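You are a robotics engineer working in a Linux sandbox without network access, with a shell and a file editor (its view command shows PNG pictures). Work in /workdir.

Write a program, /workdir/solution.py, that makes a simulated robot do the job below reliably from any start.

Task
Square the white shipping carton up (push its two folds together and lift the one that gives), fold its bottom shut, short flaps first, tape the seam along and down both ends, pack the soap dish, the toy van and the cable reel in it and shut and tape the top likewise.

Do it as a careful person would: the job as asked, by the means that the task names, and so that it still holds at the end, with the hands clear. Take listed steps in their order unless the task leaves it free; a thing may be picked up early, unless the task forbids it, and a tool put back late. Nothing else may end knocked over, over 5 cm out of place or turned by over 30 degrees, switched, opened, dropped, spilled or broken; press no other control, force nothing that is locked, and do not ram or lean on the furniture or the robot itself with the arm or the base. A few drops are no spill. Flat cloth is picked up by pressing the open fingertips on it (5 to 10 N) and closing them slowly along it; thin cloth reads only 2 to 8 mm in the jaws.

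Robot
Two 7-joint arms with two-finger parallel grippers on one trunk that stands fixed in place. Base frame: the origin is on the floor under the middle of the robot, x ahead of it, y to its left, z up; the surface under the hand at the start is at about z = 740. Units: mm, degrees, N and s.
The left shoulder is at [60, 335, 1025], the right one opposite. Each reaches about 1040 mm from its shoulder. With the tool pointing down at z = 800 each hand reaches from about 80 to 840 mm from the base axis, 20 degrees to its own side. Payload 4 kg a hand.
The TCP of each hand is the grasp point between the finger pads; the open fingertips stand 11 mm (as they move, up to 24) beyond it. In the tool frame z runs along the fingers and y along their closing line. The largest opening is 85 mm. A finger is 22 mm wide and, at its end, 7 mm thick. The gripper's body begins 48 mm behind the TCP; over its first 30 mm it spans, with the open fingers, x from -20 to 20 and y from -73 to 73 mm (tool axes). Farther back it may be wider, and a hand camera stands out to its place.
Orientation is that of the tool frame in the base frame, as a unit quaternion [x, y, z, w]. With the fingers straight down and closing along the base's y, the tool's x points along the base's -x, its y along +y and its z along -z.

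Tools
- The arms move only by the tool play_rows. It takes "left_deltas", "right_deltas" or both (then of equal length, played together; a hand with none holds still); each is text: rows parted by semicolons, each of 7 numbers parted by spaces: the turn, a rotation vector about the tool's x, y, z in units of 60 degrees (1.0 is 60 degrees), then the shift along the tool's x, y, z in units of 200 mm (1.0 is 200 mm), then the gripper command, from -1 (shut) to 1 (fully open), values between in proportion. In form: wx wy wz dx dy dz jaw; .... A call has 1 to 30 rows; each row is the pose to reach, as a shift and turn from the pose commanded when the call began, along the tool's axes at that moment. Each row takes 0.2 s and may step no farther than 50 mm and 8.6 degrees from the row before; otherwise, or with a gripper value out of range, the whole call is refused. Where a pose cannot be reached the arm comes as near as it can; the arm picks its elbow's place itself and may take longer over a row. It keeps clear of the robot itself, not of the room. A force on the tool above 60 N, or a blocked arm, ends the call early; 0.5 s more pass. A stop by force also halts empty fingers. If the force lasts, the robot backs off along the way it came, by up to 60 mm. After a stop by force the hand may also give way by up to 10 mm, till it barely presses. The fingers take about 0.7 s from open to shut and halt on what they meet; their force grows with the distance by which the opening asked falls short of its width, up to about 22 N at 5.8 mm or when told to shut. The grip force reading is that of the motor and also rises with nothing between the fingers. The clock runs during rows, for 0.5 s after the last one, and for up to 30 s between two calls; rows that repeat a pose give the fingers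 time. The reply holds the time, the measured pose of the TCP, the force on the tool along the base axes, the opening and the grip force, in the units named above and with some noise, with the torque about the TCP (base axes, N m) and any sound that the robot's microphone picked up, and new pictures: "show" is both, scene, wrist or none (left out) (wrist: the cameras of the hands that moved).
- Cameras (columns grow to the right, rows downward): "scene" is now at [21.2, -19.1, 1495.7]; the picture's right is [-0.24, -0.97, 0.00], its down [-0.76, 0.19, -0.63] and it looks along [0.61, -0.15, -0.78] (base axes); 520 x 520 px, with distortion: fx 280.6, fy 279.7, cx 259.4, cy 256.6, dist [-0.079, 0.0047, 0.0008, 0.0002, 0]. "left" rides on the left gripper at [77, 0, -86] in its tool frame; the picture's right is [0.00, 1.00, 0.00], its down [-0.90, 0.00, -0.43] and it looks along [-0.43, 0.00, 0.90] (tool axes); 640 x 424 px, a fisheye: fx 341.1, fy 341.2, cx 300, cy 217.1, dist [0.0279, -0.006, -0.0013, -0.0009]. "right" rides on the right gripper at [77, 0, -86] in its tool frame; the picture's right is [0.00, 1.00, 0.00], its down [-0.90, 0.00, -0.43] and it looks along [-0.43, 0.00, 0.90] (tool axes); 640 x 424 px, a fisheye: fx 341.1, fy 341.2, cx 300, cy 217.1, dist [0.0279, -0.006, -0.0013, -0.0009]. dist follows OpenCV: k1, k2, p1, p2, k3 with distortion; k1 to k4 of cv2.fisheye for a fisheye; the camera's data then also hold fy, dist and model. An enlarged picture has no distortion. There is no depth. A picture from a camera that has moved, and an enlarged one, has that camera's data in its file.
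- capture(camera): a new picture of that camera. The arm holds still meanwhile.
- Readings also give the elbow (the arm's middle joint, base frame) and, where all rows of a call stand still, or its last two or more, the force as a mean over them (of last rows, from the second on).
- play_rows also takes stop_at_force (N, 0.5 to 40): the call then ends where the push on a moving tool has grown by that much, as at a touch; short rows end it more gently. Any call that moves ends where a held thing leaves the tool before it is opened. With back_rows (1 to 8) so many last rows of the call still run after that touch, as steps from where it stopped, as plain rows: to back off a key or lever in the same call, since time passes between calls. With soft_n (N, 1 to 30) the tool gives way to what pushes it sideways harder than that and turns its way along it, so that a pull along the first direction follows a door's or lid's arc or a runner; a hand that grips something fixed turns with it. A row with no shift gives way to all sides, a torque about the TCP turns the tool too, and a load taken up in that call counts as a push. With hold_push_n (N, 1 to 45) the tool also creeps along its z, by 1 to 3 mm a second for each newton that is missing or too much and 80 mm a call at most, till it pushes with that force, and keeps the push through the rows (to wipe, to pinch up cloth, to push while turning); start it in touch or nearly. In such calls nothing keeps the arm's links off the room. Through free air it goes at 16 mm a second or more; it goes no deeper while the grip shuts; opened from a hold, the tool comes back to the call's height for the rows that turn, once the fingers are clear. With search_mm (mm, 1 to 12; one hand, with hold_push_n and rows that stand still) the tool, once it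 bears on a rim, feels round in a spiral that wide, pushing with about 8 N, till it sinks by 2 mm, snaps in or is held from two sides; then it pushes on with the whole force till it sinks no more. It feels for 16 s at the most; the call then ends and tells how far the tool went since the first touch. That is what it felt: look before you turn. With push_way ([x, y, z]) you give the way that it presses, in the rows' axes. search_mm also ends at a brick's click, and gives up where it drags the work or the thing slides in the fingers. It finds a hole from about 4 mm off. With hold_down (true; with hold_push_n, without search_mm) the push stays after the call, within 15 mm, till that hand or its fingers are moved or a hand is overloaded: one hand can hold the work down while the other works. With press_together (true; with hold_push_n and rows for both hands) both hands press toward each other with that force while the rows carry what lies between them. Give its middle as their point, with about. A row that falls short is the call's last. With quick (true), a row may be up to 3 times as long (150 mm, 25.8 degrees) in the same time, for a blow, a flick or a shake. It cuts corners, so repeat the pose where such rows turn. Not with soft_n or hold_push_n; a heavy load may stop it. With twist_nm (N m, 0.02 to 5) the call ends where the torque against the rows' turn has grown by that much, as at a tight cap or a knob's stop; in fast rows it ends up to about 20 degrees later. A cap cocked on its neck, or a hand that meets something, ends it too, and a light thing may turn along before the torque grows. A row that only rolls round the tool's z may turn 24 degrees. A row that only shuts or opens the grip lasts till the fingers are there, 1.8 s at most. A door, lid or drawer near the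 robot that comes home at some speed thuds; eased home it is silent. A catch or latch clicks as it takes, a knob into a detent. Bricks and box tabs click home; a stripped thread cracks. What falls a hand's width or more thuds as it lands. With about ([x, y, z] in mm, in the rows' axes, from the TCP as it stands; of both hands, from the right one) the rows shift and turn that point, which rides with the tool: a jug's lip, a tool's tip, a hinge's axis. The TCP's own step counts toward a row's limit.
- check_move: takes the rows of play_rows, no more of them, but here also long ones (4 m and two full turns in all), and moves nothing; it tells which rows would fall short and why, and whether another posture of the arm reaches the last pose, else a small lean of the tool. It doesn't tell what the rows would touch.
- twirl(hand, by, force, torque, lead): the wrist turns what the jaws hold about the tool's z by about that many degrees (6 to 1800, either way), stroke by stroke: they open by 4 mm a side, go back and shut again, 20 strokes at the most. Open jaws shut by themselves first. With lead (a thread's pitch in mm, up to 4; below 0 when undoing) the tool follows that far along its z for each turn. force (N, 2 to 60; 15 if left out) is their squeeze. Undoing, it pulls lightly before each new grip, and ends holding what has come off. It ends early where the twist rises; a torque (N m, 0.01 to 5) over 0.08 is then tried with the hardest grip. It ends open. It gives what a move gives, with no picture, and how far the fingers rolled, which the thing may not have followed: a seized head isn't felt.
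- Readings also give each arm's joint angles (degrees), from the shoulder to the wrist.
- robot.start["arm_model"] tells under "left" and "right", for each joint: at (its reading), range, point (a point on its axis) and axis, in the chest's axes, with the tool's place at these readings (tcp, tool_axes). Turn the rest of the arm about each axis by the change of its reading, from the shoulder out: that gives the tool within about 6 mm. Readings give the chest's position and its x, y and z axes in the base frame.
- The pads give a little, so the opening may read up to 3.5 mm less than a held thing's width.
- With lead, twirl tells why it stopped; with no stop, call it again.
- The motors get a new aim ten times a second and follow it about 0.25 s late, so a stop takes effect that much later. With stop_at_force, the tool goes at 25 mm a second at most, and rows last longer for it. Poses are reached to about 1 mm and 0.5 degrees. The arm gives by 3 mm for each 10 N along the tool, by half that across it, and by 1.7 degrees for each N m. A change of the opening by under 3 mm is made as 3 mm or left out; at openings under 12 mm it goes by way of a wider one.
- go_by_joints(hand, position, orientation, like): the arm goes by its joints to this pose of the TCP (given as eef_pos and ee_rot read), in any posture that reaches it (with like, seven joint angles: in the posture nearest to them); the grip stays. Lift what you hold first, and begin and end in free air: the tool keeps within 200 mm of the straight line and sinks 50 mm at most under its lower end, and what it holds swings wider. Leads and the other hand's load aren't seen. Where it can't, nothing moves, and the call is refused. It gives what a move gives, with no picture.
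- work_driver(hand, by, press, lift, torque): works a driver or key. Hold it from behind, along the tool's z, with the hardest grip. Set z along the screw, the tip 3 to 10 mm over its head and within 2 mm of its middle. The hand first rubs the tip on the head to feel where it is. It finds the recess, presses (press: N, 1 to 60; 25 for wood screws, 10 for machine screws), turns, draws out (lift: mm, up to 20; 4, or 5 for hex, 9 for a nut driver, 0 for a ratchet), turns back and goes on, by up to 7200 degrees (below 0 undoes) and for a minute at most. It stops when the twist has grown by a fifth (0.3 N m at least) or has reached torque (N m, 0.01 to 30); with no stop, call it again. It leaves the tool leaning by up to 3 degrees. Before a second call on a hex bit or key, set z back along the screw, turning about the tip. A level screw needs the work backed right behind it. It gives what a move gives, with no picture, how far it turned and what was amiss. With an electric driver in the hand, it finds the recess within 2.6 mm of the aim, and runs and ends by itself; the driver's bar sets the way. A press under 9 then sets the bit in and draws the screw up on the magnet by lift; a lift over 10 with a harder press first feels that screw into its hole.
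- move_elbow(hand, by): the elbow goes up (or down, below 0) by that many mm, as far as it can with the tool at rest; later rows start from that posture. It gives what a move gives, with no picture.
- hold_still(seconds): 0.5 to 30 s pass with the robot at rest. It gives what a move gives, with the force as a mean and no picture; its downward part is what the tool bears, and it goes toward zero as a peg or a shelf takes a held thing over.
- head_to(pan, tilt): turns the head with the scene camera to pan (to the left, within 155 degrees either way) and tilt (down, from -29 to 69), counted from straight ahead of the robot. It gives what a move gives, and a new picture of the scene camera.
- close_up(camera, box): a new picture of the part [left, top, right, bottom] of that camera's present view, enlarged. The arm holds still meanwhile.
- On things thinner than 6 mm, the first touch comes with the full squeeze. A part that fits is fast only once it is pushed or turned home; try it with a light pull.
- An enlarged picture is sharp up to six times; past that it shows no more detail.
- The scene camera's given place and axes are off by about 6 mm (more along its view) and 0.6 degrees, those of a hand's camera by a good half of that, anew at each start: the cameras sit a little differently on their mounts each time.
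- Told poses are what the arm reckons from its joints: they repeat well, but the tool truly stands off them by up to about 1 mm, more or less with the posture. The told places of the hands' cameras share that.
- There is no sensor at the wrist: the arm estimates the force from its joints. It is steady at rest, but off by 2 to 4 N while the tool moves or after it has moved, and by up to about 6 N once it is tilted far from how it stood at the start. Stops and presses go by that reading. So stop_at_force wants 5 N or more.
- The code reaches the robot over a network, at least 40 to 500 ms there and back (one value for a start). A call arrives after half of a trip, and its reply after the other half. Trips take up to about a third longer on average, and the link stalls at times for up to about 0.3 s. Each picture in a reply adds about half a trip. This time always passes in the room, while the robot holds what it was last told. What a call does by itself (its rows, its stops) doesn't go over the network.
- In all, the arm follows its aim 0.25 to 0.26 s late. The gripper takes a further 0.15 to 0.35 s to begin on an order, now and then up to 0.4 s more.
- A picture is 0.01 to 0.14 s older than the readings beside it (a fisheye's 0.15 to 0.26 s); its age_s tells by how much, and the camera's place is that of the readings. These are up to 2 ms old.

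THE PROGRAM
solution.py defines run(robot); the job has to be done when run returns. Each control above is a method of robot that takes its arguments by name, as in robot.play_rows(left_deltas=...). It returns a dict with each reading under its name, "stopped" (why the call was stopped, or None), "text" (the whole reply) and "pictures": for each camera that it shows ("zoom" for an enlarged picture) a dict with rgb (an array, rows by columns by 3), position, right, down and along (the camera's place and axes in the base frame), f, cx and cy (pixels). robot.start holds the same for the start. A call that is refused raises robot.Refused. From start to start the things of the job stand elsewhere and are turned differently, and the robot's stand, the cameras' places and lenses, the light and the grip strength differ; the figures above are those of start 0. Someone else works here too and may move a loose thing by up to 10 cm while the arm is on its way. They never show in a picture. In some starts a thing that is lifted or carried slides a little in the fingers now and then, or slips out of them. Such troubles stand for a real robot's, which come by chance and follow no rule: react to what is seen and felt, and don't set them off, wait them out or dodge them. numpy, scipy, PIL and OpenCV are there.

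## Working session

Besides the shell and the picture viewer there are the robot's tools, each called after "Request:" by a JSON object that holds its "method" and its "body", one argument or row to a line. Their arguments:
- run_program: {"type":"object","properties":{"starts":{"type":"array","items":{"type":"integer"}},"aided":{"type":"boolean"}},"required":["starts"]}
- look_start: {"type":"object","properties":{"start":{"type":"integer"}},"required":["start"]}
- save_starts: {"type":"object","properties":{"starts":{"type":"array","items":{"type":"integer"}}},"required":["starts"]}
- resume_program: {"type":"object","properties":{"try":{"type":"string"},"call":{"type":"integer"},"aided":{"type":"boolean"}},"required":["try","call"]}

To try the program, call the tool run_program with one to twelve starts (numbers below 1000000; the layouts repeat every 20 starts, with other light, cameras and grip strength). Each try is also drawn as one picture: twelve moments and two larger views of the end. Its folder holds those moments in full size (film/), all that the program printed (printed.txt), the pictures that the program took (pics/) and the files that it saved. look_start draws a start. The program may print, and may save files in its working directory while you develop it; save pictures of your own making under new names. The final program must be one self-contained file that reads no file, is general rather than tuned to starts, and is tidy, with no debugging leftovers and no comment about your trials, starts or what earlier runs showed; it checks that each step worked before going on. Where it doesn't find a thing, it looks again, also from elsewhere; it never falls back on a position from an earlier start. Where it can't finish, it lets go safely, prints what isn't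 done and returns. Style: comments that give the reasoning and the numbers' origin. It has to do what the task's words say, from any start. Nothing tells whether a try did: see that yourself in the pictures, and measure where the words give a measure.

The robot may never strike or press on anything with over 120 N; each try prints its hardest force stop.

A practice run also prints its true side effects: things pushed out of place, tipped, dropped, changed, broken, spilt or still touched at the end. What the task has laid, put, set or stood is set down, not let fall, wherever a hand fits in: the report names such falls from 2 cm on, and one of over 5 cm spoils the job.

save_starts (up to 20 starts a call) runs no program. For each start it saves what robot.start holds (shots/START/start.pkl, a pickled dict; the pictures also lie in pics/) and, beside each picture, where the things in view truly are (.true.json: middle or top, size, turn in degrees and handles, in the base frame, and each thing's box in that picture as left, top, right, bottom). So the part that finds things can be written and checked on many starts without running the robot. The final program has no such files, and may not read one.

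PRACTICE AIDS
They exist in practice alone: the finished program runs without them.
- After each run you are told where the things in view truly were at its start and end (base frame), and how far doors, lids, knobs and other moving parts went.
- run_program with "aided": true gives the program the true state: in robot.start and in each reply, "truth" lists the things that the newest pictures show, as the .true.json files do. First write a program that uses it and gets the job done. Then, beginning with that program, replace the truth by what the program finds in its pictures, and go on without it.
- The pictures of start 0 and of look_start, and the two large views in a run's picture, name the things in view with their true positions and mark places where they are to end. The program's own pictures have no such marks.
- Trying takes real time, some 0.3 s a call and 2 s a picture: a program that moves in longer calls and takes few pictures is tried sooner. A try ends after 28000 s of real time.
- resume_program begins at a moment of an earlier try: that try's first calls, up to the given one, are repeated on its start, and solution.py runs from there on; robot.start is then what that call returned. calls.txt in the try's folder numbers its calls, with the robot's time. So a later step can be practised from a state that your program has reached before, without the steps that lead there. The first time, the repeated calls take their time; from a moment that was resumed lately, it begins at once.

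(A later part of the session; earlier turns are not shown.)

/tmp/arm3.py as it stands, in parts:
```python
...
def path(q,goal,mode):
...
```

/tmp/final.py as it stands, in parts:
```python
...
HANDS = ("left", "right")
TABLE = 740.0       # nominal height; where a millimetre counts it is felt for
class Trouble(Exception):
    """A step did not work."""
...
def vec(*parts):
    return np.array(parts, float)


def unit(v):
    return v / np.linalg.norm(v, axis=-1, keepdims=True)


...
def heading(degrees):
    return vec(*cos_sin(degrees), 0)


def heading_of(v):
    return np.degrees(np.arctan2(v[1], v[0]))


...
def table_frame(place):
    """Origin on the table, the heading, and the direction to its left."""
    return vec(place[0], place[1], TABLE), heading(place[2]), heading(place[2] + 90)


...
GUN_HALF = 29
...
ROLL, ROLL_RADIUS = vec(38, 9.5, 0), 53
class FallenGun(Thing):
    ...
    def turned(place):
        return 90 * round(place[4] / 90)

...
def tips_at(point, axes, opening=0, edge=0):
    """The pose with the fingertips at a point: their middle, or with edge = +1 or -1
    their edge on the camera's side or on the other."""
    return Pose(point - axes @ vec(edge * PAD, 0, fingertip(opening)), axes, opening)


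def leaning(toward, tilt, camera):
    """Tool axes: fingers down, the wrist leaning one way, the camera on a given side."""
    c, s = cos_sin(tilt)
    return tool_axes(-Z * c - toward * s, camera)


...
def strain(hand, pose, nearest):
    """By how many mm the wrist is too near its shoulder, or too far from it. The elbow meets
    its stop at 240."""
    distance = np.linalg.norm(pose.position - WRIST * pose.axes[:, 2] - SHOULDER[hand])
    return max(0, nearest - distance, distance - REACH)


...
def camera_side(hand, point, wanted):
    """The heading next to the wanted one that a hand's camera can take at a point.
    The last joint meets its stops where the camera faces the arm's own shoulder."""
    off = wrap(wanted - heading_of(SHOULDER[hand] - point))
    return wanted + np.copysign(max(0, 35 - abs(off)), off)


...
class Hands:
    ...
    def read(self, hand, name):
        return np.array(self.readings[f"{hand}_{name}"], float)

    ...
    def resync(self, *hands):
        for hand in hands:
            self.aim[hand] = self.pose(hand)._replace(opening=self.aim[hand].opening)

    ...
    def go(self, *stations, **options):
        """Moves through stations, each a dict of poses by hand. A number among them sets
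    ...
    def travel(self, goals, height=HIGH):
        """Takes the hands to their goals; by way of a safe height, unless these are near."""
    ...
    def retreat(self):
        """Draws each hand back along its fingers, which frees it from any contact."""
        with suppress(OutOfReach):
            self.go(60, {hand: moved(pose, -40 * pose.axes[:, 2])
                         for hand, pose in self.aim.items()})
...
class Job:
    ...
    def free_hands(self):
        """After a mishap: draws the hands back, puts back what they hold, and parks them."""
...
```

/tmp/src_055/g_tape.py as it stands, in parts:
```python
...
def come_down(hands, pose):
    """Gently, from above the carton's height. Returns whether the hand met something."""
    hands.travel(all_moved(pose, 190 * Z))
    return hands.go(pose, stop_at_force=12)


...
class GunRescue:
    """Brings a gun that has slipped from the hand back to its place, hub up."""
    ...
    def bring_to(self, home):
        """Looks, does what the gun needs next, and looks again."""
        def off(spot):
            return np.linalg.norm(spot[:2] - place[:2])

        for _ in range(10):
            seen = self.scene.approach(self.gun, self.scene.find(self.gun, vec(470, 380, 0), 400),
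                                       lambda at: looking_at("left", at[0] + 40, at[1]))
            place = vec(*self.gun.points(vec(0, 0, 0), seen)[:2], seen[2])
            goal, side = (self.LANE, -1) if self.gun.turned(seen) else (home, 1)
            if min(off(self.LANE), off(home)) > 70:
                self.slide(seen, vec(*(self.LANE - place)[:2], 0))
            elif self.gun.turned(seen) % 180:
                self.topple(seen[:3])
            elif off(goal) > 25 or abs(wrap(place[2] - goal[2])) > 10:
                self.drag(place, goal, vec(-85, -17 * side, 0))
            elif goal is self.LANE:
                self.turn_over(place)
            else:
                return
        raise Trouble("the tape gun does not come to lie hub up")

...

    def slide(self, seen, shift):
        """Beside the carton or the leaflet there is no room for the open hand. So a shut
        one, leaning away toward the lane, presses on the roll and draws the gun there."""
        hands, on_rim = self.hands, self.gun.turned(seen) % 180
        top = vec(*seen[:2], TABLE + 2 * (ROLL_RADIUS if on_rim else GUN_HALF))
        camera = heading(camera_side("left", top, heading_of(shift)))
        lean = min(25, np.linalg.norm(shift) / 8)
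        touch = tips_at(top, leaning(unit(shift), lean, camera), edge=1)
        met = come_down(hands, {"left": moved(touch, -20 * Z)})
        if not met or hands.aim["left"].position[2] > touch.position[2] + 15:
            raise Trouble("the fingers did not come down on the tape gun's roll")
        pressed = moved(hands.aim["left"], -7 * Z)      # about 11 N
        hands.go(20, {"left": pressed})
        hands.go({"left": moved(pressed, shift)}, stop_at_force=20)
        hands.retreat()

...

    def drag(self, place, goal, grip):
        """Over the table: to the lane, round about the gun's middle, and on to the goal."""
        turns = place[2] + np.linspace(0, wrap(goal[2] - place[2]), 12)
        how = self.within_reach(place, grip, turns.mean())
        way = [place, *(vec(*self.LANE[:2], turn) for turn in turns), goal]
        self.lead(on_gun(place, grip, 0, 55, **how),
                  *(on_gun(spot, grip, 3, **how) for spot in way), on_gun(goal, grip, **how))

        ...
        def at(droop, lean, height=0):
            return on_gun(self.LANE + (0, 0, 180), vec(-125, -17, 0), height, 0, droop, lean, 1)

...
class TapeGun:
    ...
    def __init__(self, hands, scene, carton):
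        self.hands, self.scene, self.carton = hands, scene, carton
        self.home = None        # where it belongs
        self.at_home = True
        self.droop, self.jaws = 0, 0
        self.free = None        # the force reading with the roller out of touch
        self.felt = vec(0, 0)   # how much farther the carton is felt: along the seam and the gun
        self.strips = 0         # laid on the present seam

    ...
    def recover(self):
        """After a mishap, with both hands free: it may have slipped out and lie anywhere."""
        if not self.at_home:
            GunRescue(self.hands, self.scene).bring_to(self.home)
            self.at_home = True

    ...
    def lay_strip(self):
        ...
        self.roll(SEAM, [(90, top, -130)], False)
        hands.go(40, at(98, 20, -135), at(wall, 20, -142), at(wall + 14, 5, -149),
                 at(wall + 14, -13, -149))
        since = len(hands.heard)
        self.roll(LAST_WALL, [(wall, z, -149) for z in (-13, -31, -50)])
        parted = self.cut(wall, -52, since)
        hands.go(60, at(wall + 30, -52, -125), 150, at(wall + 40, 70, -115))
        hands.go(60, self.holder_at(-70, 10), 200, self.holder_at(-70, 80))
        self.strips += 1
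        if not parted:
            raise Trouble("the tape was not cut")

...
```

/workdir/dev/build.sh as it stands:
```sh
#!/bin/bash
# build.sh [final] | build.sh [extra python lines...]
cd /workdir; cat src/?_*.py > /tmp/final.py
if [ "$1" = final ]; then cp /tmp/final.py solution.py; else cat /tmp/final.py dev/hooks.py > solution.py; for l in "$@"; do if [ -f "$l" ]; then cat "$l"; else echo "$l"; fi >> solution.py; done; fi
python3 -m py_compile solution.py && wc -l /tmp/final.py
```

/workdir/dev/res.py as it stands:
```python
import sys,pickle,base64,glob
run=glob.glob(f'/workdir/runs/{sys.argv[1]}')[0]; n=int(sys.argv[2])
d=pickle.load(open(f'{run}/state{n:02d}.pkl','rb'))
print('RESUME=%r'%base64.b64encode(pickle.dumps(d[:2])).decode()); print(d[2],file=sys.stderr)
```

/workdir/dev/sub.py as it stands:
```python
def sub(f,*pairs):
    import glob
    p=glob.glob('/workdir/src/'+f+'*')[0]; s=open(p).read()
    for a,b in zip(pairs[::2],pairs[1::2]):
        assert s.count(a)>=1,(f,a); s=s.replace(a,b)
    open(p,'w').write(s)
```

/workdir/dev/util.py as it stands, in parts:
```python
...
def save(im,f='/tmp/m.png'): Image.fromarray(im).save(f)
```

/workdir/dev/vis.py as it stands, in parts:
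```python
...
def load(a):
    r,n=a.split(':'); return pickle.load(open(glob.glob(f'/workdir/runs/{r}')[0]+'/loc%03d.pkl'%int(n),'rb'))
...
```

```bash
cd /workdir && grep -n -B6 -A3 "snap" runs/050_start60/log.txt | cut -c1-130 | head -50; grep -n "LOC.*tape gun.*\[0 0 20" runs/05[036]_*/log.txt | awk '{print $1,$(NF-2)}' | sed 's/runs.//; s/.log.txt:[0-9]*://' | awk '$2>34{printf "%s=%s ",substr($1,10),$2}'; echo; grep -n "snap\|^== .*tape\|LOC.*\[0 0 20" runs/056_start93/log.txt | cut -c1-110
```

```text
135-134 t311 roll | L p[616 232 1036] e[0.5 2.4 -0.6] F[1.8 2.9 -3.7] M[0.8 -0.8 0.0] w22 q[123 -72 98 85 -0 55 21]
136-   TEXT 135 heard: rip
137-135 t312 roll | L p[615 231 1018] e[1.1 3.1 -0.1] F[1.9 3.6 -4.1] M[0.6 -0.9 0.3] w22 q[123 -73 100 86 -1 53 23]
138-   TEXT 136 heard: rip
139-136 t314 roll | L p[615 230 999] e[1.5 2.6 -0.6] F[3.3 3.2 -3.6] M[0.7 -0.8 -0.1] w22 q[123 -75 101 87 0 52 24]
140-137 t316 cut | L p[599 216 1017] e[0.4 1.6 -0.7] F[1.3 4.1 -4.2] M[0.5 -0.9 0.0] w22 q[121 -69 99 93 2 47 25]
141:   TEXT 138 heard: snap
142-138 t317 cut | L p[582 200 1034] e[0.8 1.5 -0.1] F[0.3 2.7 -4.6] M[0.6 -1.0 0.2] w23 q[120 -63 96 99 4 41 25]
143-139 t320 lay_strip | L p[575 195 1176] e[-0.3 1.9 -1.3] F[-1.4 1.7 -3.8] M[0.2 -0.3 -0.2] w22 q[116 -45 86 91 4 49 21]
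144-140 t322 lay_strip | R p[368 14 1011] e[0.4 0.6 0.1] F[0.6 -0.1 -0.8] M[0.1 0.2 0.0] w70 q[17 31 -50 83 24 77 -27]
--
348-   TEXT 357 heard: rip
349-357 t781 roll | L p[620 234 968] e[1.5 2.8 0.6] F[0.7 3.4 -4.7] M[0.6 -0.9 -0.0] w22 q[129 -64 125 85 153 -58 -132]
350-   TEXT 358 heard: rip
351-358 t783 roll | L p[618 233 949] e[1.9 3.2 0.2] F[1.3 3.5 -3.3] M[0.7 -0.8 0.1] w22 q[129 -66 125 86 154 -57 -131]
352-   TEXT 359 heard: rip
353-359 t784 roll | L p[618 233 930] e[1.9 3.2 0.4] F[1.2 5.1 -5.3] M[0.5 -0.9 0.1] w22 q[130 -68 126 86 155 -56 -129]
354:   TEXT 360 heard: snap, rip
355-360 t786 cut | L p[602 218 948] e[0.3 1.8 0.4] F[0.6 3.6 -3.9] M[0.5 -0.7 -0.2] w22 q[128 -62 123 94 155 -48 -125]
356:   TEXT 361 heard: snap
357-361 t788 lay_strip | L p[578 196 1107] e[-0.8 0.2 0.3] F[-2.2 2.4 -2.3] M[0.3 -0.4 -0.2] w22 q[122 -33 114 98 150 -48 -125]
358-362 t791 lay_strip | R p[368 13 943] e[0.0 -0.5 -0.2] F[-0.1 0.9 0.2] M[-0.2 -0.1 0.1] w71 q[28 30 -31 92 16 63 -21]
359-363 t794 travel | R p[389 -392 1150] e[-0.3 -0.8 -0.7] F[-0.7 1.0 0.7] M[-0.1 -0.2 0.1] w71 q[-15 4 -6 83 1 95 3]
60=37.1 60=38.1 61=37.4 61=37.0 63=38.6 63=38.5 64=40.2 64=39.4 65=39.3 65=38.7 66=38.7 66=37.7 67=37.9 67=37.5 68=35.6 68=38.8 69=38.1 69=37.5 70=38.5 70=38.7 71=37.0 71=36.5 72=37.3 72=36.6 73=40.1 73=36.7 74=37.2 74=38.1 75=35.8 75=35.8 76=37.3 76=38.5 76=37.4 77=38.5 77=37.1 78=36.8 78=40.6 79=40.3 79=38.4 80=39.9 80=40.4 81=39.2 81=39.9 82=38.8 83=37.0 83=37.4 84=40.7 84=40.4 85=36.1 85=38.5 86=37.6 86=36.6 87=39.7 87=40.0 88=39.0 88=37.0 89=39.0 89=37.7 90=35.5 90=36.0 91=37.7 91=37.9 92=38.4 92=37.8 93=36.7 93=41.2 93=36.5 94=37.7 94=37.3 95=39.4 
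69:== 5 tape the bottom
84:  LOC 17 tape gun 1 guess [0 0 20 0] seen [18.6 -2.8 36.7 -10.4] 0.87
155:   TEXT 154 heard: snap
296:== 14 tape the top
317:  LOC 41 tape gun 1 guess [0 0 20 0] seen [16.2 -1.0 15.2 -16.9] 0.91
324:  LOC 42 tape gun 1 guess [0 0 20 0] seen [17.1 2.2 41.2 -19.7] 0.87
337:   TEXT 365 heard: snap, rip
349:   TEXT 375 heard: snap, rip
356:   TEXT 381 heard: snap, rip
379:   TEXT 396 heard: snap
420:  LOC 48 tape gun 1 guess [0 0 20 0] seen [19.6 -3.5 36.5 -11.6] 0.87
482:   TEXT 494 heard: snap, rip, snap, rip, snap
```

```bash
cd /workdir && python3 - <<'E'
import pickle,glob
from PIL import Image
ims=[]
r='056_start93'
L=[]
for f in sorted(glob.glob(f'runs/{r}/loc*.pkl')):
    d=pickle.load(open(f,'rb'))
    if d['thing']==('Box',53.5,90,90) and len(d['pics'])==2: L.append((f,d))
print([f for f,_ in L])
for f,d in (L[0],L[-1]): ims+=[Image.fromarray(p['rgb']) for p in d['pics']]
W=Image.new('RGB',(1280,848))
for k,i in enumerate(ims): W.paste(i,(640*(k%2),424*(k//2)))
W.save('/tmp/m.png')
E
```

```text
['runs/056_start93/loc044.pkl', 'runs/056_start93/loc045.pkl', 'runs/056_start93/loc046.pkl', 'runs/056_start93/loc062.pkl', 'runs/056_start93/loc063.pkl']
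```

View /tmp/m.png

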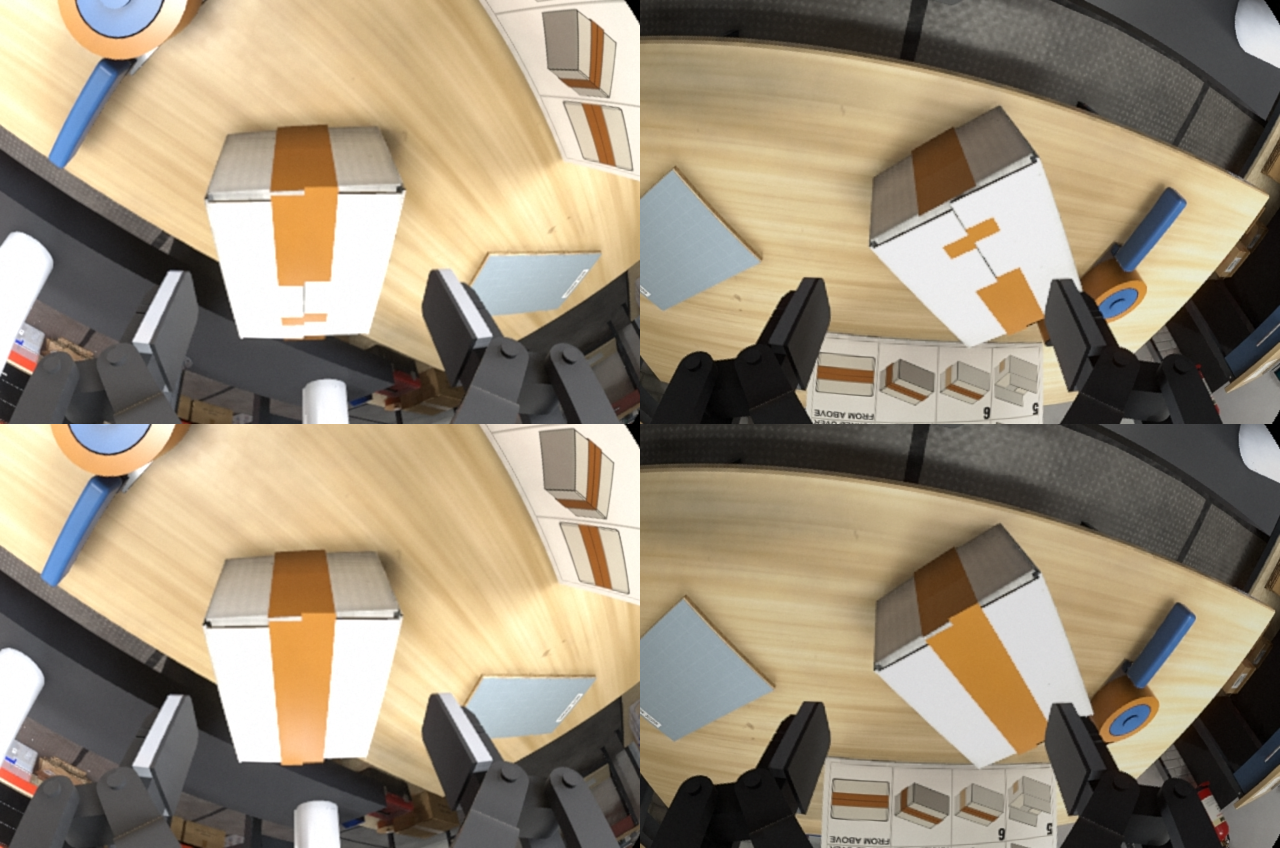

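```bash
cd /workdir && python3 - <<'E'
import sys,re; sys.path.insert(0,'dev')
from sub import sub
p='src/g_tape.py'; s=open(p).read()
a=s.index('    def slide(self, seen, shift):'); b=s.index('    def drag(self, place, goal, grip):')
s=s[:a]+'''    def slide(self, seen, height, shift):
        """Beside the carton or the leaflet there is no room for the open hand. So a shut
        one presses on top of the roll and draws it along, leaning the way that it goes."""
        def finger(point):
            return min((tips_at(point, leaning(unit(shift), lean, camera), edge=1)
                        for lean in (25, 15, 5)), key=lambda pose: strain("left", pose, 290))

        hands, top = self.hands, vec(*seen[:2], TABLE + height)
        camera = heading(camera_side("left", top, heading_of(shift)))
        met = come_down(hands, {"left": finger(top - 20 * Z)})
        higher = hands.aim["left"].position[2] - finger(top).position[2]
        if not met or higher > 15:
            raise Trouble("the fingers did not come down on the tape gun's roll")
        pressed = top + Z * (higher - 7)        # about 11 N
        hands.go(20, {"left": finger(pressed)})
        hands.go({"left": finger(pressed + shift)}, stop_at_force=25)
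        hands.retreat()

    def topple(self, seen):
        """A push from the side would only shove it along. Drawn sideways by its top, with
        the finger's force adding to the table's friction, it falls toward the lane."""
        across = table_frame(seen)[2]
        side = np.sign((self.LANE + (40, 0, 0) - seen[:3])[:2] @ across[:2]) or 1
        self.slide(seen, 2 * ROLL_RADIUS, 80 * side * across - 15 * Z)

'''+s[b:]
open(p,'w').write(s)
sub('g','''            if min(off(self.LANE), off(home)) > 70:
                self.slide(seen, vec(*(self.LANE - place)[:2], 0))
            elif self.gun.turned(seen) % 180:
                self.topple(seen[:3])
''','''            if self.gun.turned(seen) % 180:
                self.topple(seen)
            elif min(off(self.LANE), off(home)) > 70:
                self.slide(seen, 2 * GUN_HALF, vec(*(self.LANE - place)[:2], 0))
''',
'''        self.felt = vec(0, 0)
        hands.travel(at(-wall - 22''','''        self.felt, begun = vec(0, 0), len(hands.heard)
        hands.travel(at(-wall - 22''',
'''        self.strips += 1
        if not parted:''','''        if "snap" in hands.heard[begun:since]:
            raise Trouble("the tape tore on the way")
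        self.strips += 1
        if not parted:''')
E
cat > dev/dropped4.py <<'E'
def CUSTOM(job, steps):
    h = job.hands
    for hand in HANDS: h.resync(hand)
    h.aim['left'] = h.aim['left']._replace(opening=0); job.gun.at_home = False
    def f():
        job.free_hands(); job.gun.recover()
    return [(a, None, f) for a, b, c in steps]
_bt = GunRescue.bring_to
NB = [0]
def bt(self, home):
    NB[0] += 1
    if NB[0] > 1: raise SystemError('second rescue')
    _bt(self, home)
GunRescue.bring_to = bt
E
dev/build.sh "$(python3 dev/res.py 056_start95 14)" dev/dropped4.py "STOP=15"
```

```text
1702 /tmp/final.py
632.4
```

Request:
{"method": "resume_program", "body": {
  "try": "056_start95",
  "call": 336
}}

```text
start 95: the program ran to its end; ended at 827 s after 37 calls; force stops 0; side effects: none; picture: runs/057_start95/film.png
truly, at the start (base frame, mm): soap dish middle [484.0, -229.0, 760.0], turned 3.0 degrees; white shipping carton inside top [384.0, 131.0, 813.0], turned -89.0 degrees; toy van middle [489.0, -314.0, 767.0], turned 3.0 degrees; cable reel middle [493.0, -389.0, 764.0], turned 3.0 degrees; picking board middle [489.0, -314.0, 744.0], turned 3.0 degrees; white shipping carton left wall middle [428.0, 161.0, 748.0], turned to 2.0 degrees (shut 90.0, open 0.0); white shipping carton left top flap middle [510.0, 162.0, 748.0], turned to 0.0 degrees (shut 90.0, open 0.0); white shipping carton front top flap middle [515.0, 132.0, 742.0], turned to 0.0 degrees (shut 90.0, open 0.0); white shipping carton left bottom flap middle [345.0, 160.0, 748.0], turned to 0.0 degrees (shut 90.0, open 0.0); white shipping carton right wall middle [430.0, -39.0, 744.0], turned to 2.0 degrees (shut 90.0, open 0.0); white shipping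 carton right top flap middle [513.0, -38.0, 744.0], turned to -0.0 degrees (shut 90.0, open 0.0); white shipping carton front bottom flap middle [342.0, 130.0, 742.0], turned to 0.0 degrees (shut 90.0, open 0.0); white shipping carton back wall middle [430.0, -9.0, 751.0], turned to 178.0 degrees (shut 90.0, open 0.0); white shipping carton back top flap middle [516.0, -8.0, 751.0], turned to 0.0 degrees (shut 90.0, open 0.0); white shipping carton right bottom flap middle [348.0, -40.0, 744.0], turned to -0.0 degrees (shut 90.0, open 0.0); white shipping carton back bottom flap middle [344.0, -10.0, 751.0], turned to 0.0 degrees (shut 90.0, open 0.0)
truly, at the end (base frame, mm): white shipping carton middle [463.0, 12.0, 792.0], turned -138.0 degrees; soap dish middle [380.0, 6.0, 758.0], turned 132.0 degrees; toy van middle [423.0, 50.0, 762.0], turned 133.0 degrees; blue tape gun middle [505.0, 405.0, 769.0], turned 12.0 degrees; picking board middle [489.0, -314.0, 744.0], turned 3.0 degrees; white shipping carton left top flap middle [462.0, 106.0, 840.0], turned to 88.6 degrees (shut 90.0, open 0.0); white shipping carton left wall middle [487.0, 132.0, 792.0], turned to 87.3 degrees (shut 90.0, open 0.0)
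truly, parts that move: white shipping carton left wall turns from 90 (shut) to 0 (open) degrees: 2 at the start, 2 to 135 on the way, 87.3 at the end; white shipping carton left top flap turns from 90 (shut) to 0 (open) degrees: 0 at the start, -1.4 to 146.1 on the way, 88.6 at the end; white shipping carton front top flap turns from 90 (shut) to 0 (open) degrees: 0 at the start, -75.4 to 87.3 on the way, 51 at the end; white shipping carton left bottom flap turns from 90 (shut) to 0 (open) degrees: 0 at the start, 0 to 149.5 on the way, 89.8 at the end; white shipping carton right wall turns from 90 (shut) to 0 (open) degrees: 2 at the start, 2 to 135 on the way, 87.3 at the end; white shipping carton right top flap turns from 90 (shut) to 0 (open) degrees: -0 at the start, -1.1 to 148.6 on the way, 89.7 at the end; white shipping carton front bottom flap turns from 90 (shut) to 0 (open) degrees: 0 at the start, 0 to 90.4 on the way, 90.2 at the end; white shipping carton back wall turns from 90 (shut) to 0 (open) degrees: 178 at the start, 45 to 178 on the way, 92.7 at the end
END t827
```

```bash
cd /workdir && grep -v "JOINTS\|GUN None\| travel \|unwind" runs/057_start95/log.txt | cut -c1-150; dev/build.sh "$(python3 dev/res.py 048_start21 5)" dev/dropped4.py "STOP=6"; sed -n 168,172p runs/048_start21/calls.txt
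```

```text
CAL {'left': array([-0.1,  1.7, -0.2]), 'right': array([-0.5,  5.4, -3.3]), 'scene': array([0., 0., 0.])}
== 14 tape the top
1 t680 retreat | L p[390 390 1191] e[-0.8 0.5 0.4] F[0.2 -0.4 -2.6] M[0.2 -0.1 0.1] w0 q[-33 6 -27 74 4 102 0] | R p[391 -391 1190] e[-0.1 -0.4 -0.4] 
  LOC 1 tape gun 1 guess [470 380 0] seen [547.0 367.4 23.1 0.7 90.0] 0.78
  LOC 2 tape gun 1 guess [547 367 23 1 90] seen [551.0 356.3 22.0 -10.9 90.0] 0.75
   TEXT 12 stopped in row 5 (left hand): the force on the tool changed by as much as was asked; the commanded pose now lies on the row's line, as far 
12 t726 come_down | L p[551 358 879] e[0.0 0.0 0.0] F[-3.8 -1.8 1.4] M[0.4 -0.3 0.2] w0 q[-29 36 -15 99 -24 47 -78]
13 t727 slide | L p[552 357 878] e[1.1 0.1 6.7] F[-5.2 -1.7 11.7] M[0.2 -0.5 0.2] w0 q[-30 36 -15 99 -25 47 -77]
14 t731 slide | L p[520 431 856] e[-0.7 -0.4 -1.1] F[-1.8 -1.5 0.6] M[0.3 -0.1 0.1] w0 q[-39 38 -14 100 -25 48 -67]
15 t732 retreat | L p[513 448 892] e[-0.7 0.2 -0.8] F[-1.5 0.8 -1.4] M[-0.1 -0.2 0.1] w0 q[-41 35 -13 97 -24 55 -68] | R p[390 -391 1191] e[0.2 0.2 -0
  LOC 3 tape gun 1 guess [470 380 0] seen [536.5 381.3 24.9 0.0 0.0] 0.86
  LOC 4 tape gun 1 guess [537 381 25 0 0] seen [547.7 376.1 24.7 0.0 0.0] 0.54
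24 t776 come_down | L p[447 300 768] e[-0.3 -0.3 -1.0] F[-1.6 -0.8 -0.2] M[0.1 -0.2 0.1] w55 q[-9 39 -18 117 25 27 -52]
25 t778 grip | L p[446 300 769] e[-0.5 -0.6 -0.4] F[-3.2 -0.6 -1.2] M[0.1 -0.5 0.1] w22 q[-9 38 -18 117 24 28 -52]
27 t792 lead | L p[424 370 768] e[-0.3 -0.9 -0.6] F[-4.7 -2.3 0.2] M[0.3 -0.2 0.2] w22 q[-23 38 -23 121 31 27 -36]
28 t794 grip | L p[424 370 768] e[-0.5 -0.8 -0.6] F[-2.9 -1.7 -1.2] M[0.2 -0.4 0.1] w55 q[-23 38 -22 121 31 26 -36]
30 t796 retreat | L p[424 370 808] e[-0.3 -0.6 -0.8] F[-3.0 -1.2 -2.6] M[0.2 -0.3 0.1] w55 q[-26 33 -27 120 27 33 -32] | R p[390 -391 1191] e[-0.2 -0.
  LOC 5 tape gun 1 guess [470 380 0] seen [529.2 425.9 12.5 0.0 0.0] 0.85
  LOC 6 tape gun 1 guess [529 426 12 0 0] seen [539.9 422.1 12.9 0.0 0.0] 0.53
-- done 14 call 37 t827 
END t827
1702 /tmp/final.py
168 360.1 s go_by_joints
169 364.2 s play_rows
170 365.2 s play_rows
171 366.5 s hold_still
172 368.1 s play_rows205.2
```

Request:
{"method": "resume_program", "body": {
  "try": "048_start21",
  "call": 171
}}

```text
start 21: the program ran to its end; ended at 642 s after 69 calls; force stops 0; side effects: none; picture: runs/058_start21/film.png
truly, at the start (base frame, mm): soap dish middle [546.0, -284.0, 760.0], turned -121.0 degrees; white shipping carton inside top [341.0, 153.0, 813.0], turned -91.0 degrees; toy van middle [473.0, -240.0, 767.0], turned -121.0 degrees; cable reel middle [409.0, -201.0, 764.0], turned -121.0 degrees; picking board middle [473.0, -240.0, 744.0], turned -121.0 degrees; white shipping carton left top flap middle [469.0, 181.0, 748.0], turned to 0.0 degrees (shut 90.0, open 0.0); white shipping carton right top flap middle [464.0, -20.0, 744.0], turned to -0.0 degrees (shut 90.0, open 0.0); white shipping carton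 front top flap middle [472.0, 150.0, 742.0], turned to 0.0 degrees (shut 90.0, open 0.0); white shipping carton left wall middle [386.0, 182.0, 748.0], turned to 2.0 degrees (shut 90.0, open 0.0); white shipping carton back top flap middle [469.0, 10.0, 751.0], turned to 0.0 degrees (shut 90.0, open 0.0); white shipping carton right wall middle [382.0, -18.0, 744.0], turned to 2.0 degrees (shut 90.0, open 0.0); blue tape gun middle [447.0, 438.0, 769.0], turned -6.0 degrees; white shipping carton back wall middle [382.0, 12.0, 751.0], turned to 178.0 degrees (shut 90.0, open 0.0); white shipping carton left bottom flap middle [304.0, 184.0, 748.0], turned to 0.0 degrees (shut 90.0, open 0.0); carton leaflet middle [765.0, 146.0, 873.0], turned -83.0 degrees; white shipping carton front bottom flap middle [299.0, 154.0, 742.0], turned to 0.0 degrees (shut 90.0, open 0.0)
truly, at the end (base frame, mm): white shipping carton middle [362.0, 114.0, 861.0], turned -136.0 degrees; soap dish middle [546.0, -284.0, 760.0], turned -121.0 degrees; white shipping carton inside top [412.0, 62.0, 906.0], turned -136.0 degrees; toy van middle [473.0, -240.0, 767.0], turned -121.0 degrees; cable reel middle [409.0, -201.0, 764.0], turned -121.0 degrees; blue tape gun middle [449.0, 429.0, 769.0], turned -5.0 degrees; white shipping carton left bottom flap middle [457.0, 107.0, 908.0], turned to 90.7 degrees (shut 90.0, open 0.0); white shipping carton left wall middle [484.0, 131.0, 861.0], turned to 87.4 degrees (shut 90.0, open 0.0); white shipping carton front bottom flap middle [387.0, 88.0, 912.0], turned to 90.3 degrees (shut 90.0, open 0.0); picking board middle [473.0, -240.0, 744.0], turned -121.0 degrees
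truly, parts that move: white shipping carton left top flap turns from 90 (shut) to 0 (open) degrees: 0 at the start, 0 to 0 on the way, 0 at the end; white shipping carton right top flap turns from 90 (shut) to 0 (open) degrees: -0 at the start, -0 to -0 on the way, -0 at the end; white shipping carton front top flap turns from 90 (shut) to 0 (open) degrees: 0 at the start, 0 to 1.1 on the way, 1.1 at the end; white shipping carton left wall turns from 90 (shut) to 0 (open) degrees: 2 at the start, 2 to 135 on the way, 87.4 at the end; white shipping carton back top flap turns from 90 (shut) to 0 (open) degrees: 0 at the start, 0 to 0.9 on the way, 0.9 at the end; white shipping carton right wall turns from 90 (shut) to 0 (open) degrees: 2 at the start, 2 to 135 on the way, 87.4 at the end; white shipping carton back wall turns from 90 (shut) to 0 (open) degrees: 178 at the start, 45 to 178 on the way, 92.6 at the end; white shipping carton left bottom flap turns from 90 (shut) to 0 (open) degrees: 0 at the start, 0 to 150.3 on the way, 90.7 at the end
END t642
```

```bash
cd /workdir && grep -v "JOINTS\|GUN None\| travel \|unwind\|retreat\| grip " runs/058_start21/log.txt | cut -c1-150; cp -r src /tmp/src_058; cat src/c_vision.py src/h_pack.py
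```

```text
CAL {'left': array([-1.7, -2.6,  1.9]), 'right': array([-2.3,  1.5, -0.6]), 'scene': array([0., 0., 0.])}
== 5 tape the bottom
  LOC 1 tape gun 1 guess [470 380 0] seen [387.9 558.3 306.9 24.4 -90.0] 0.75
  LOC 2 tape gun 1 guess [388 558 307 24 -90] seen [388.6 569.5 309.0 20.9 -90.0] 0.78
   TEXT 12 stopped in row 5 (left hand): the force on the tool changed by as much as was asked; the commanded pose now lies on the row's line, as far 
12 t420 come_down | L p[386 575 872] e[0.0 0.0 0.0] F[-1.3 -0.8 1.1] M[-0.1 0.3 -0.0] w0 q[-56 21 -24 123 26 24 120]
13 t422 slide | L p[387 576 872] e[0.2 0.3 6.6] F[-4.9 -2.0 15.3] M[-0.2 0.4 -0.1] w0 q[-55 21 -24 123 26 23 120]
   TEXT 14 stopped in row 2 (left hand): the force on the tool changed by as much as was asked; the commanded pose now lies on the row's line, as far 
14 t425 slide | L p[360 557 874] e[0.0 0.0 0.0] F[-0.5 -1.9 -0.3] M[0.2 0.2 -0.2] w0 q[-58 19 -27 126 24 27 122]
  LOC 3 tape gun 1 guess [470 380 0] seen [391.2 560.6 307.8 24.5 -90.0] 0.74
  LOC 4 tape gun 1 guess [391 561 308 25 -90] seen [392.1 572.0 310.1 21.0 -90.0] 0.78
   TEXT 24 stopped in row 5 (left hand): the force on the tool changed by as much as was asked; the commanded pose now lies on the row's line, as far 
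24 t475 come_down | L p[390 577 872] e[0.0 0.0 0.0] F[-1.3 -0.7 1.1] M[-0.1 0.1 0.2] w0 q[-68 26 -42 122 42 29 104]
25 t477 slide | L p[389 578 873] e[2.7 3.1 7.5] F[0.7 0.3 17.0] M[0.2 0.4 0.1] w0 q[-82 33 -64 134 93 33 52]
   TEXT 26 stopped in row 2 (left hand): the force on the tool changed by as much as was asked; the commanded pose now lies on the row's line, as far 
26 t480 slide | L p[361 557 876] e[0.0 0.0 0.0] F[-2.2 2.0 8.1] M[0.1 0.1 -0.1] w0 q[-87 35 -73 129 69 43 75]
  LOC 5 tape gun 1 guess [470 380 0] seen [299.3 486.3 294.9 0.0 0.0] 0.93
  LOC 6 tape gun 1 guess [299 486 295 0 0] seen [297.0 496.9 294.4 0.0 0.0] 0.87
   TEXT 40 stopped in row 5 (left hand): the force on the tool changed by as much as was asked; the commanded pose now lies on the row's line, as far 
40 t531 come_down | L p[297 496 824] e[0.0 0.0 0.0] F[-1.4 -0.8 1.2] M[-0.1 0.0 -0.0] w0 q[-34 34 -23 120 36 55 12]
41 t532 slide | L p[297 496 824] e[0.2 -0.3 6.9] F[-3.1 -3.2 18.9] M[-0.2 0.1 -0.0] w0 q[-34 35 -23 120 36 55 12]
42 t540 slide | L p[434 425 824] e[-0.3 0.6 6.7] F[-1.9 0.7 15.0] M[0.1 0.5 -0.0] w0 q[-19 45 -24 96 30 70 8]
  LOC 7 tape gun 1 guess [470 380 0] seen [436.8 415.2 294.4 0.0 0.0] 0.82
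  LOC 8 tape gun 1 guess [437 415 294 0 0] seen [435.2 424.3 293.7 0.0 0.0] 0.78
52 t588 come_down | L p[362 527 768] e[0.2 0.3 -0.5] F[0.0 0.0 0.0] M[-0.1 0.2 -0.0] w55 q[-44 36 -16 122 24 24 77]
55 t599 lead | L p[363 419 770] e[0.4 0.5 0.9] F[-2.5 1.1 -0.9] M[-0.5 -0.3 0.0] w22 q[-15 32 2 132 -4 16 26]
  LOC 9 tape gun 1 guess [470 380 0] seen [488.8 424.2 354.8 0.0 0.0] 0.77
  LOC 10 tape gun 1 guess [489 424 355 0 0] seen [486.7 433.9 354.6 0.0 0.0] 0.68
-- done 5 call 69 t642 
END t642
# ---------------------------------------------------------------- vision
# Every thing is found the same way: the outline that its shape would have in a picture
# is slid over a map of the thing's colour, coarsely at first, then edge by edge.

def ramp(value, low, high):
    return np.clip((value - low) / (high - low), 0, 1)


class View:
    """A picture, its camera, and maps of how well each pixel matches each colour."""

    def __init__(self, picture, error=(0, 0, 0)):
        self.camera = picture
        self.axes = np.array([picture[k] for k in ("right", "down", "along")], float)
        self.eye = picture["position"] - error @ self.axes
        rgb = cv2.GaussianBlur(np.asarray(picture["rgb"], np.float32), (0, 0), 0.7)
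        red, green, blue = np.log(rgb + 8).transpose(2, 0, 1)
        # Log ratios don't change with shading. The wooden table, the warmest of the
        # large surfaces, serves as the reference for each camera's cast and gain.
        rg, gb, light = red - green, green - blue, rgb.max(axis=2)
        warmth = gb + rg / 2
        wood = light > 0.55 * np.percentile(light, 90)
        likely = wood & (gb > 0.1) & (gb < 0.65) & (rg > -0.05) & (rg < 0.35)
        wood = likely if likely.sum() > 500 else wood
        wood = wood & (abs(warmth - np.percentile(warmth[wood], 75)) < 0.08)
        rg, gb = rg - np.median(rg[wood]), gb - np.median(gb[wood])
        warmth, light = gb + rg / 2, light / np.median(light[wood])
        # Each colour's limits lie about midway between it and its nearest neighbour.
        self.maps = {
            "wood": (abs(warmth) < 0.17) & (light > 0.4),
            "white": ramp(-warmth, 0.08, 0.23) * ramp(light, 0.4, 0.55) * ramp(rg, -0.45, -0.3),
            "blue": ramp(-rg - gb, 0.55, 0.85) * ramp(-gb, 0.36, 0.46),
            "teal": ramp(-rg, 0.35, 0.65) * ramp(abs(gb + 0.27), 0.24, 0.15),
            "red": ramp(rg, 0.4, 0.75) * ramp(gb, 0.2, 0.05),
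            "yellow": ramp(gb - rg, 0.08, 0.22) * ramp(gb, 0, 0.08) * ramp(abs(rg), 0.28, 0.18),
            "orange": ramp(gb, 0.1, 0.25),
            "brown": ramp(warmth, 0.03, 0.17),
            "dark": ramp(light, 0.7, 0.45),
        }

    def pixels(self, points):
        """Where points show in the picture, by OpenCV's two lens models."""
        camera, k = self.camera, self.camera["dist"]
        x, y, z = np.moveaxis((points - self.eye) @ self.axes.T, -1, 0)
        if camera.get("model") == "fisheye":
            radius = np.hypot(x, y) + 1e-9
            t = np.arctan2(radius, z)
            t2 = t * t
            scale = t * (1 + t2 * (k[0] + t2 * (k[1] + t2 * (k[2] + t2 * k[3])))) / radius
            a, b = x * scale, y * scale
        else:
            a, b = x / np.maximum(z, 1), y / np.maximum(z, 1)
            r2 = np.minimum(a * a + b * b, 3)
            gain = 1 + r2 * (k[0] + r2 * (k[1] + r2 * k[4]))
            a, b = (a * gain + 2 * k[2] * a * b + k[3] * (r2 + 2 * a * a),
                    b * gain + k[2] * (r2 + 2 * b * b) + 2 * k[3] * a * b)
        return camera["cx"] + camera["f"] * a, camera["cy"] + camera["fy"] * b

    def sample(self, colour, points):
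        """The colour's map at a 2-D array of points; NaN outside the picture."""
        columns, rows = self.pixels(points)
        return cv2.remap(self.maps[colour].astype(np.float32), columns.astype(np.float32),
                         rows.astype(np.float32), cv2.INTER_LINEAR, borderValue=np.nan)


def outline(view, solids, spacing):
    """Points on the outline of some convex solids, as the view sees them.

    Returns the points, their outward directions, and the weights that make the points
    out of the solids' corners (so that they can follow a change of the shape).
    """
    corners = np.vstack(solids)
    sight = tool_axes(corners.mean(axis=0) - view.eye, view.axes[0])

    def flatten(points):
        seen = (points - view.eye) @ sight
        return (1000 * seen[:, :2] / np.maximum(seen[:, 2:], 1)).astype(np.float32)

    flat, first, hulls, weights, edges = flatten(corners), 0, [], [], []
    for solid in solids:
        ring = first + cv2.convexHull(flat[first:first + len(solid)], returnPoints=False)[:, 0]
        first += len(solid)
        hulls.append(flat[ring])
        for i, j in zip(ring, np.roll(ring, -1)):
            count = max(1, round(np.linalg.norm(corners[j] - corners[i]) / spacing))
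            for t in (np.arange(count) + 0.5) / count:
                weights.append(np.zeros(len(corners)))
                weights[-1][[i, j]] = 1 - t, t
                edges.append(corners[j] - corners[i])
    weights = np.array(weights)
    points = weights @ corners
    outward = unit(np.cross(edges, points - view.eye))
    free = np.array([all(cv2.pointPolygonTest(hull, tuple(map(float, p)), False) < 0
                         for hull in hulls) for p in flatten(points + 5 * outward)])
    return points[free], outward[free], weights[free]


def search(views, thing, guess, reach):
    """The place within reach of a guess at which the outline best parts the thing's
    colour from its surroundings. Probes 7 mm to either side bridge the 10 mm grid."""
    steps = np.arange(-reach, reach + 1, 10.0)
    shifts = np.array([(x, y, 0) for x in steps for y in steps])
    best, found = -1, guess
    for place in thing.variants(guess):
        score = np.zeros(len(shifts))
        for view, (colour, solids) in product(views, thing.layers(place)):
            points, outward, _ = outline(view, solids, thing.spacing)
            inner, outer = (view.sample(colour, shifts[:, None] + points + side * outward)
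                            for side in (-7, 7))
            score += np.nan_to_num(inner - outer).mean(axis=1)
        if score.max() > best:
            best, found = score.max(), place
            found[:2] += shifts[score.argmax(), :2]
    return found


def refine(views, thing, place):
    """Least-squares fit of the outline to the edges next to it.

    Returns the place, and the share of the outline in view that lies on an edge.
    """
    place = np.array(place, float)
    for window in (14, 10, 7, 7):
        offsets = np.arange(-window - 2, window + 3.0)
        nudged = [thing.layers(place + nudge) for nudge in np.eye(len(place))]
        slopes, errors, in_view = [], [], 0
        for view, ((colour, solids), *others) in product(views, zip(thing.layers(place), *nudged)):
            moves = [np.vstack(other) - np.vstack(solids) for _, other in others]
            points, outward, weights = outline(view, solids, thing.spacing / 2)
            profile = view.sample(colour, points[:, None] + offsets[:, None] * outward[:, None])
            seen = ~np.isnan(profile).any(axis=1)
            fall = np.nan_to_num(profile[:, :-4] - profile[:, 4:])
            peak = np.maximum(fall - 0.8 * fall.max(axis=1, keepdims=True), 0) + 1e-9
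            edge = seen & (fall.max(axis=1) > 0.35)
            errors.append((peak @ offsets[2:-2] / peak.sum(axis=1))[edge])
            slopes.append(np.stack([(weights @ m * outward).sum(axis=1) for m in moves], 1)[edge])
            in_view += seen.sum()
        slopes, errors = np.vstack(slopes), np.concatenate(errors)
        change = np.zeros(len(place))
        for _ in range(5):      # stray edges lose their weight; what no edge shows stays put
            trusted = slopes.T / (1 + ((errors - slopes @ change) / 4) ** 2)
            change = np.linalg.solve(trusted @ slopes + 0.3 * np.eye(len(place)), trusted @ errors)
        place += change
    return place, (abs(errors - slopes @ change) < 5).sum() / max(in_view, 20)


def fit(views, thing, guess, reach):
    return refine(views, thing, search(views, thing, guess, reach))


def locate(views, thing, guess, reach):
    """The thing's place within reach of a guess, or None if the views don't show it."""
    place, share = fit(views, thing, guess, reach)
    return place if share > thing.enough else None


# ---------------------------------------------------------------- packing

FLOOR = 7       # the inside of the shut bottom, above the table

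# For each of the goods: its width in the jaws, the fingertips' height above its foot, the
# hand's tilt toward its camera, where it is lowered (along and across the carton), the
# camera's heading there (from the carton's), and how far it is then slid along.
Packing = namedtuple("Packing", "width tips tilt spot camera slide")
# The hand's linkage is 136 mm wide, so upright it stays within 30 mm of the middle. The van
# pushes the dish on toward one end, and the reel gets to the other in a leaning hand. The
# van, the tallest, ends in the middle, where the short flaps don't dip.
PACKING = {DISH: Packing(54, 4, 0, (-31, -16), 90, 0),
           VAN: Packing(32, 7, 0, (28, -16), 90, -28),
           REEL: Packing(48, 6, 15, (66, 10), 205, 0)}


class Packer:
    """The right hand takes the goods into the open carton, which the left hand watches."""

    def __init__(self, hands, scene, carton):
        self.hands, self.scene, self.carton = hands, scene, carton
        self.places = {}        # where the goods that are still to pack were last seen
        self.taken = None       # the one that has left its place

    @staticmethod
    def holding(thing, foot, camera, opening):
        """The pose that holds a thing with the middle of its foot at a point."""
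        how = PACKING[thing]
        axes = leaning(heading(camera), how.tilt, heading(camera))
        return {"right": Pose(foot + Z * (how.tips + fingertip(how.width)), axes, opening)}

    def on_board(self, thing, place, height, opening):
        """Of the two ways round, the one that turns the camera away from the carton."""
        foot = table_frame(place)[0] + Z * (BOARD + height)
        away = heading_of(foot - self.carton.frame()[0])
        first = away if thing is REEL else away + wrap(place[2] - away, 180)
        camera = camera_side("right", foot, first)
        if thing is not REEL:
            camera = first if abs(camera - first) < 10 else first + 180
        return self.holding(thing, foot, camera, opening)

    def in_carton(self, thing, u, height, opening=0, place=None):
        how, place = PACKING[thing], self.carton.place if place is None else place
        origin, along, across = table_frame(place)
        foot = origin + along * u + across * how.spot[1] + Z * (FLOOR + height)
        return self.holding(thing, foot, place[2] + how.camera, opening)

    def hover(self, thing, opening):
        """Looks at a thing and at its neighbours from above, and returns its place."""
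        self.places[thing] = self.scene.approach(
            thing, self.places[thing], lambda place: self.on_board(thing, place, 140, opening))
        for other in self.places.keys() - {thing}:
            seen = locate(self.scene.views, other, self.places[other], 120)
            if seen is not None:
                self.places[other] = seen
        return self.places[thing]

    def has_room(self, thing, place, opening):
        """Whether the fingers, 12.5 mm thick, keep 5 mm from the other goods."""
        origin, along, across = table_frame(place)
        outside = opening / 2 + 12.5
        corners = origin + block((-PAD, 0, PAD), (-outside, outside), (0,)) @ [along, across, Z]
        hulls = [cv2.convexHull(other.solids(self.places[other])[0][:, :2].astype(np.float32))
                 for other in self.places.keys() - {thing}]
        return all(cv2.pointPolygonTest(hull, (x, y), True) < -5
                   for hull in hulls for x, y, _ in corners)

    def push_out(self, thing, place):
        """Pushes a crowded thing along its length, with half-open fingers against its end,
        till they will fit beside it."""
        hands, width = self.hands, PACKING[thing].width
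        behind = thing.shape[0][:, 0].max() + PAD + 10
        for shift in sorted(range(-85, 86, 10), key=abs):
            way = np.sign(shift) * heading(place[2])
            start, end = place - behind * way, place + abs(shift) * way
            if self.has_room(thing, start, width - 22) and self.has_room(thing, end, width + 22):
                break
        else:
            raise Trouble(f"there is no room round the {thing.name}")
        low = self.on_board(thing, start, 0, width - 22)
        hands.travel(all_moved(low, 50 * Z))
        if hands.go(low, stop_at_force=10):
            raise Trouble(f"there is no room behind the {thing.name}")
        hands.go(40, all_moved(low, (abs(shift) + 15) * way), all_moved(low, abs(shift) * way))
        self.places[thing] = end

    def pick(self, thing):
        hands, width = self.hands, PACKING[thing].width
        hands.park("right")
        place = self.hover(thing, width + 22)
        if not self.has_room(thing, place, width + 22):
            self.push_out(thing, place)
            place = self.hover(thing, width + 22)
        hands.travel(self.on_board(thing, place, 140, width + 22))
        hands.go(self.on_board(thing, place, 45, width + 22))
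        blocked = hands.go(self.on_board(thing, place, 0, width + 22), stop_at_force=10)
        if blocked or not 20 < hands.grip("right", 0) < width + 10:
            hands.grip("right", width + 22)
            raise Trouble(f"the {thing.name} was not caught")
        hands.laden.add("right")
        self.taken = thing
        hands.go(80, self.on_board(thing, place, 50, 0))

    def let_go(self):
        hands = self.hands
        hands.laden.discard("right")
        hands.grip("right", hands.pose("right").opening + 10)
        hands.go(40, {"right": moved(hands.aim["right"], 30 * Z)})

    def put_back(self):
        thing, place = self.taken, self.places[self.taken]
        self.hands.travel(self.on_board(thing, place, 50, 0))
        self.hands.go(self.on_board(thing, place, -25, 0), stop_at_force=7)
        self.let_go()
        self.taken = None

    def over_carton(self, thing, opening):
        def stance(place):
            watch = moved(self.carton.flap_poses(place, True, 0, 90)["left"], 110 * Z)
            return {"left": watch._replace(opening=85),
                    **self.in_carton(thing, PACKING[thing].spot[0], 190, opening, place)}

        self.carton.approach(stance)

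    def lower(self, thing, u):
        """Down till the thing stands. Returns how far above the floor its foot was due."""
        goal = self.in_carton(thing, u, -25)
        if not self.hands.go(goal, stop_at_force=7):
            raise Trouble(f"the {thing.name} did not meet the carton's floor")
        return self.hands.pose("right").position[2] - goal["right"].position[2] - 25

    def set_down(self, thing):
        hands, how = self.hands, PACKING[thing]
        self.over_carton(thing, 0)
        for u in how.spot[0] + vec(0, -6, 6):   # it may meet a neighbour, or the hand a flap
            hands.go(120, self.in_carton(thing, u, 55))
            height = self.lower(thing, u)
            if height < 18:
                break
        else:
            raise Trouble(f"something is in the {thing.name}'s way")
        if how.slide:
            hands.go(30, *(self.in_carton(thing, u + way, height + 3) for way in (0, how.slide)))
            self.lower(thing, u + how.slide)
        self.let_go()
        hands.go(150, self.in_carton(thing, u + how.slide, 190, hands.aim["right"].opening))

    def is_inside(self, thing, view):
        """Whether 3 square centimetres of its colour show in the carton."""
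        origin, along, across = table_frame(self.carton.place)
        grid = block(range(-95, 96, 5), range(-65, 66, 5), (FLOOR + 20,)) @ [along, across, Z]
        return (view.sample(thing.colour, (origin + grid)[None]) > 0.5).sum() * 25 > 300

    def has_ended_inside(self, thing):
        """Looks for a thing that is neither at its old place nor in the hand."""
        self.over_carton(thing, 85)
        if any(self.is_inside(thing, view) for view in self.scene.views):
            return True
        self.places[thing] = self.scene.find(thing, self.places[thing], 450)
        centre, along, across = self.carton.frame()
        off = table_frame(self.places[thing])[0] - centre
        return abs(off @ along) < END and abs(off @ across) < SIDE

    def pack(self, thing):
        if not (self.taken is thing and self.has_ended_inside(thing)):
            self.pick(thing)
            self.set_down(thing)
            if not any(self.is_inside(thing, view) for view in self.hands.look(*HANDS)):
                raise Trouble(f"the {thing.name} is not to be seen in the carton")
        del self.places[thing]
```

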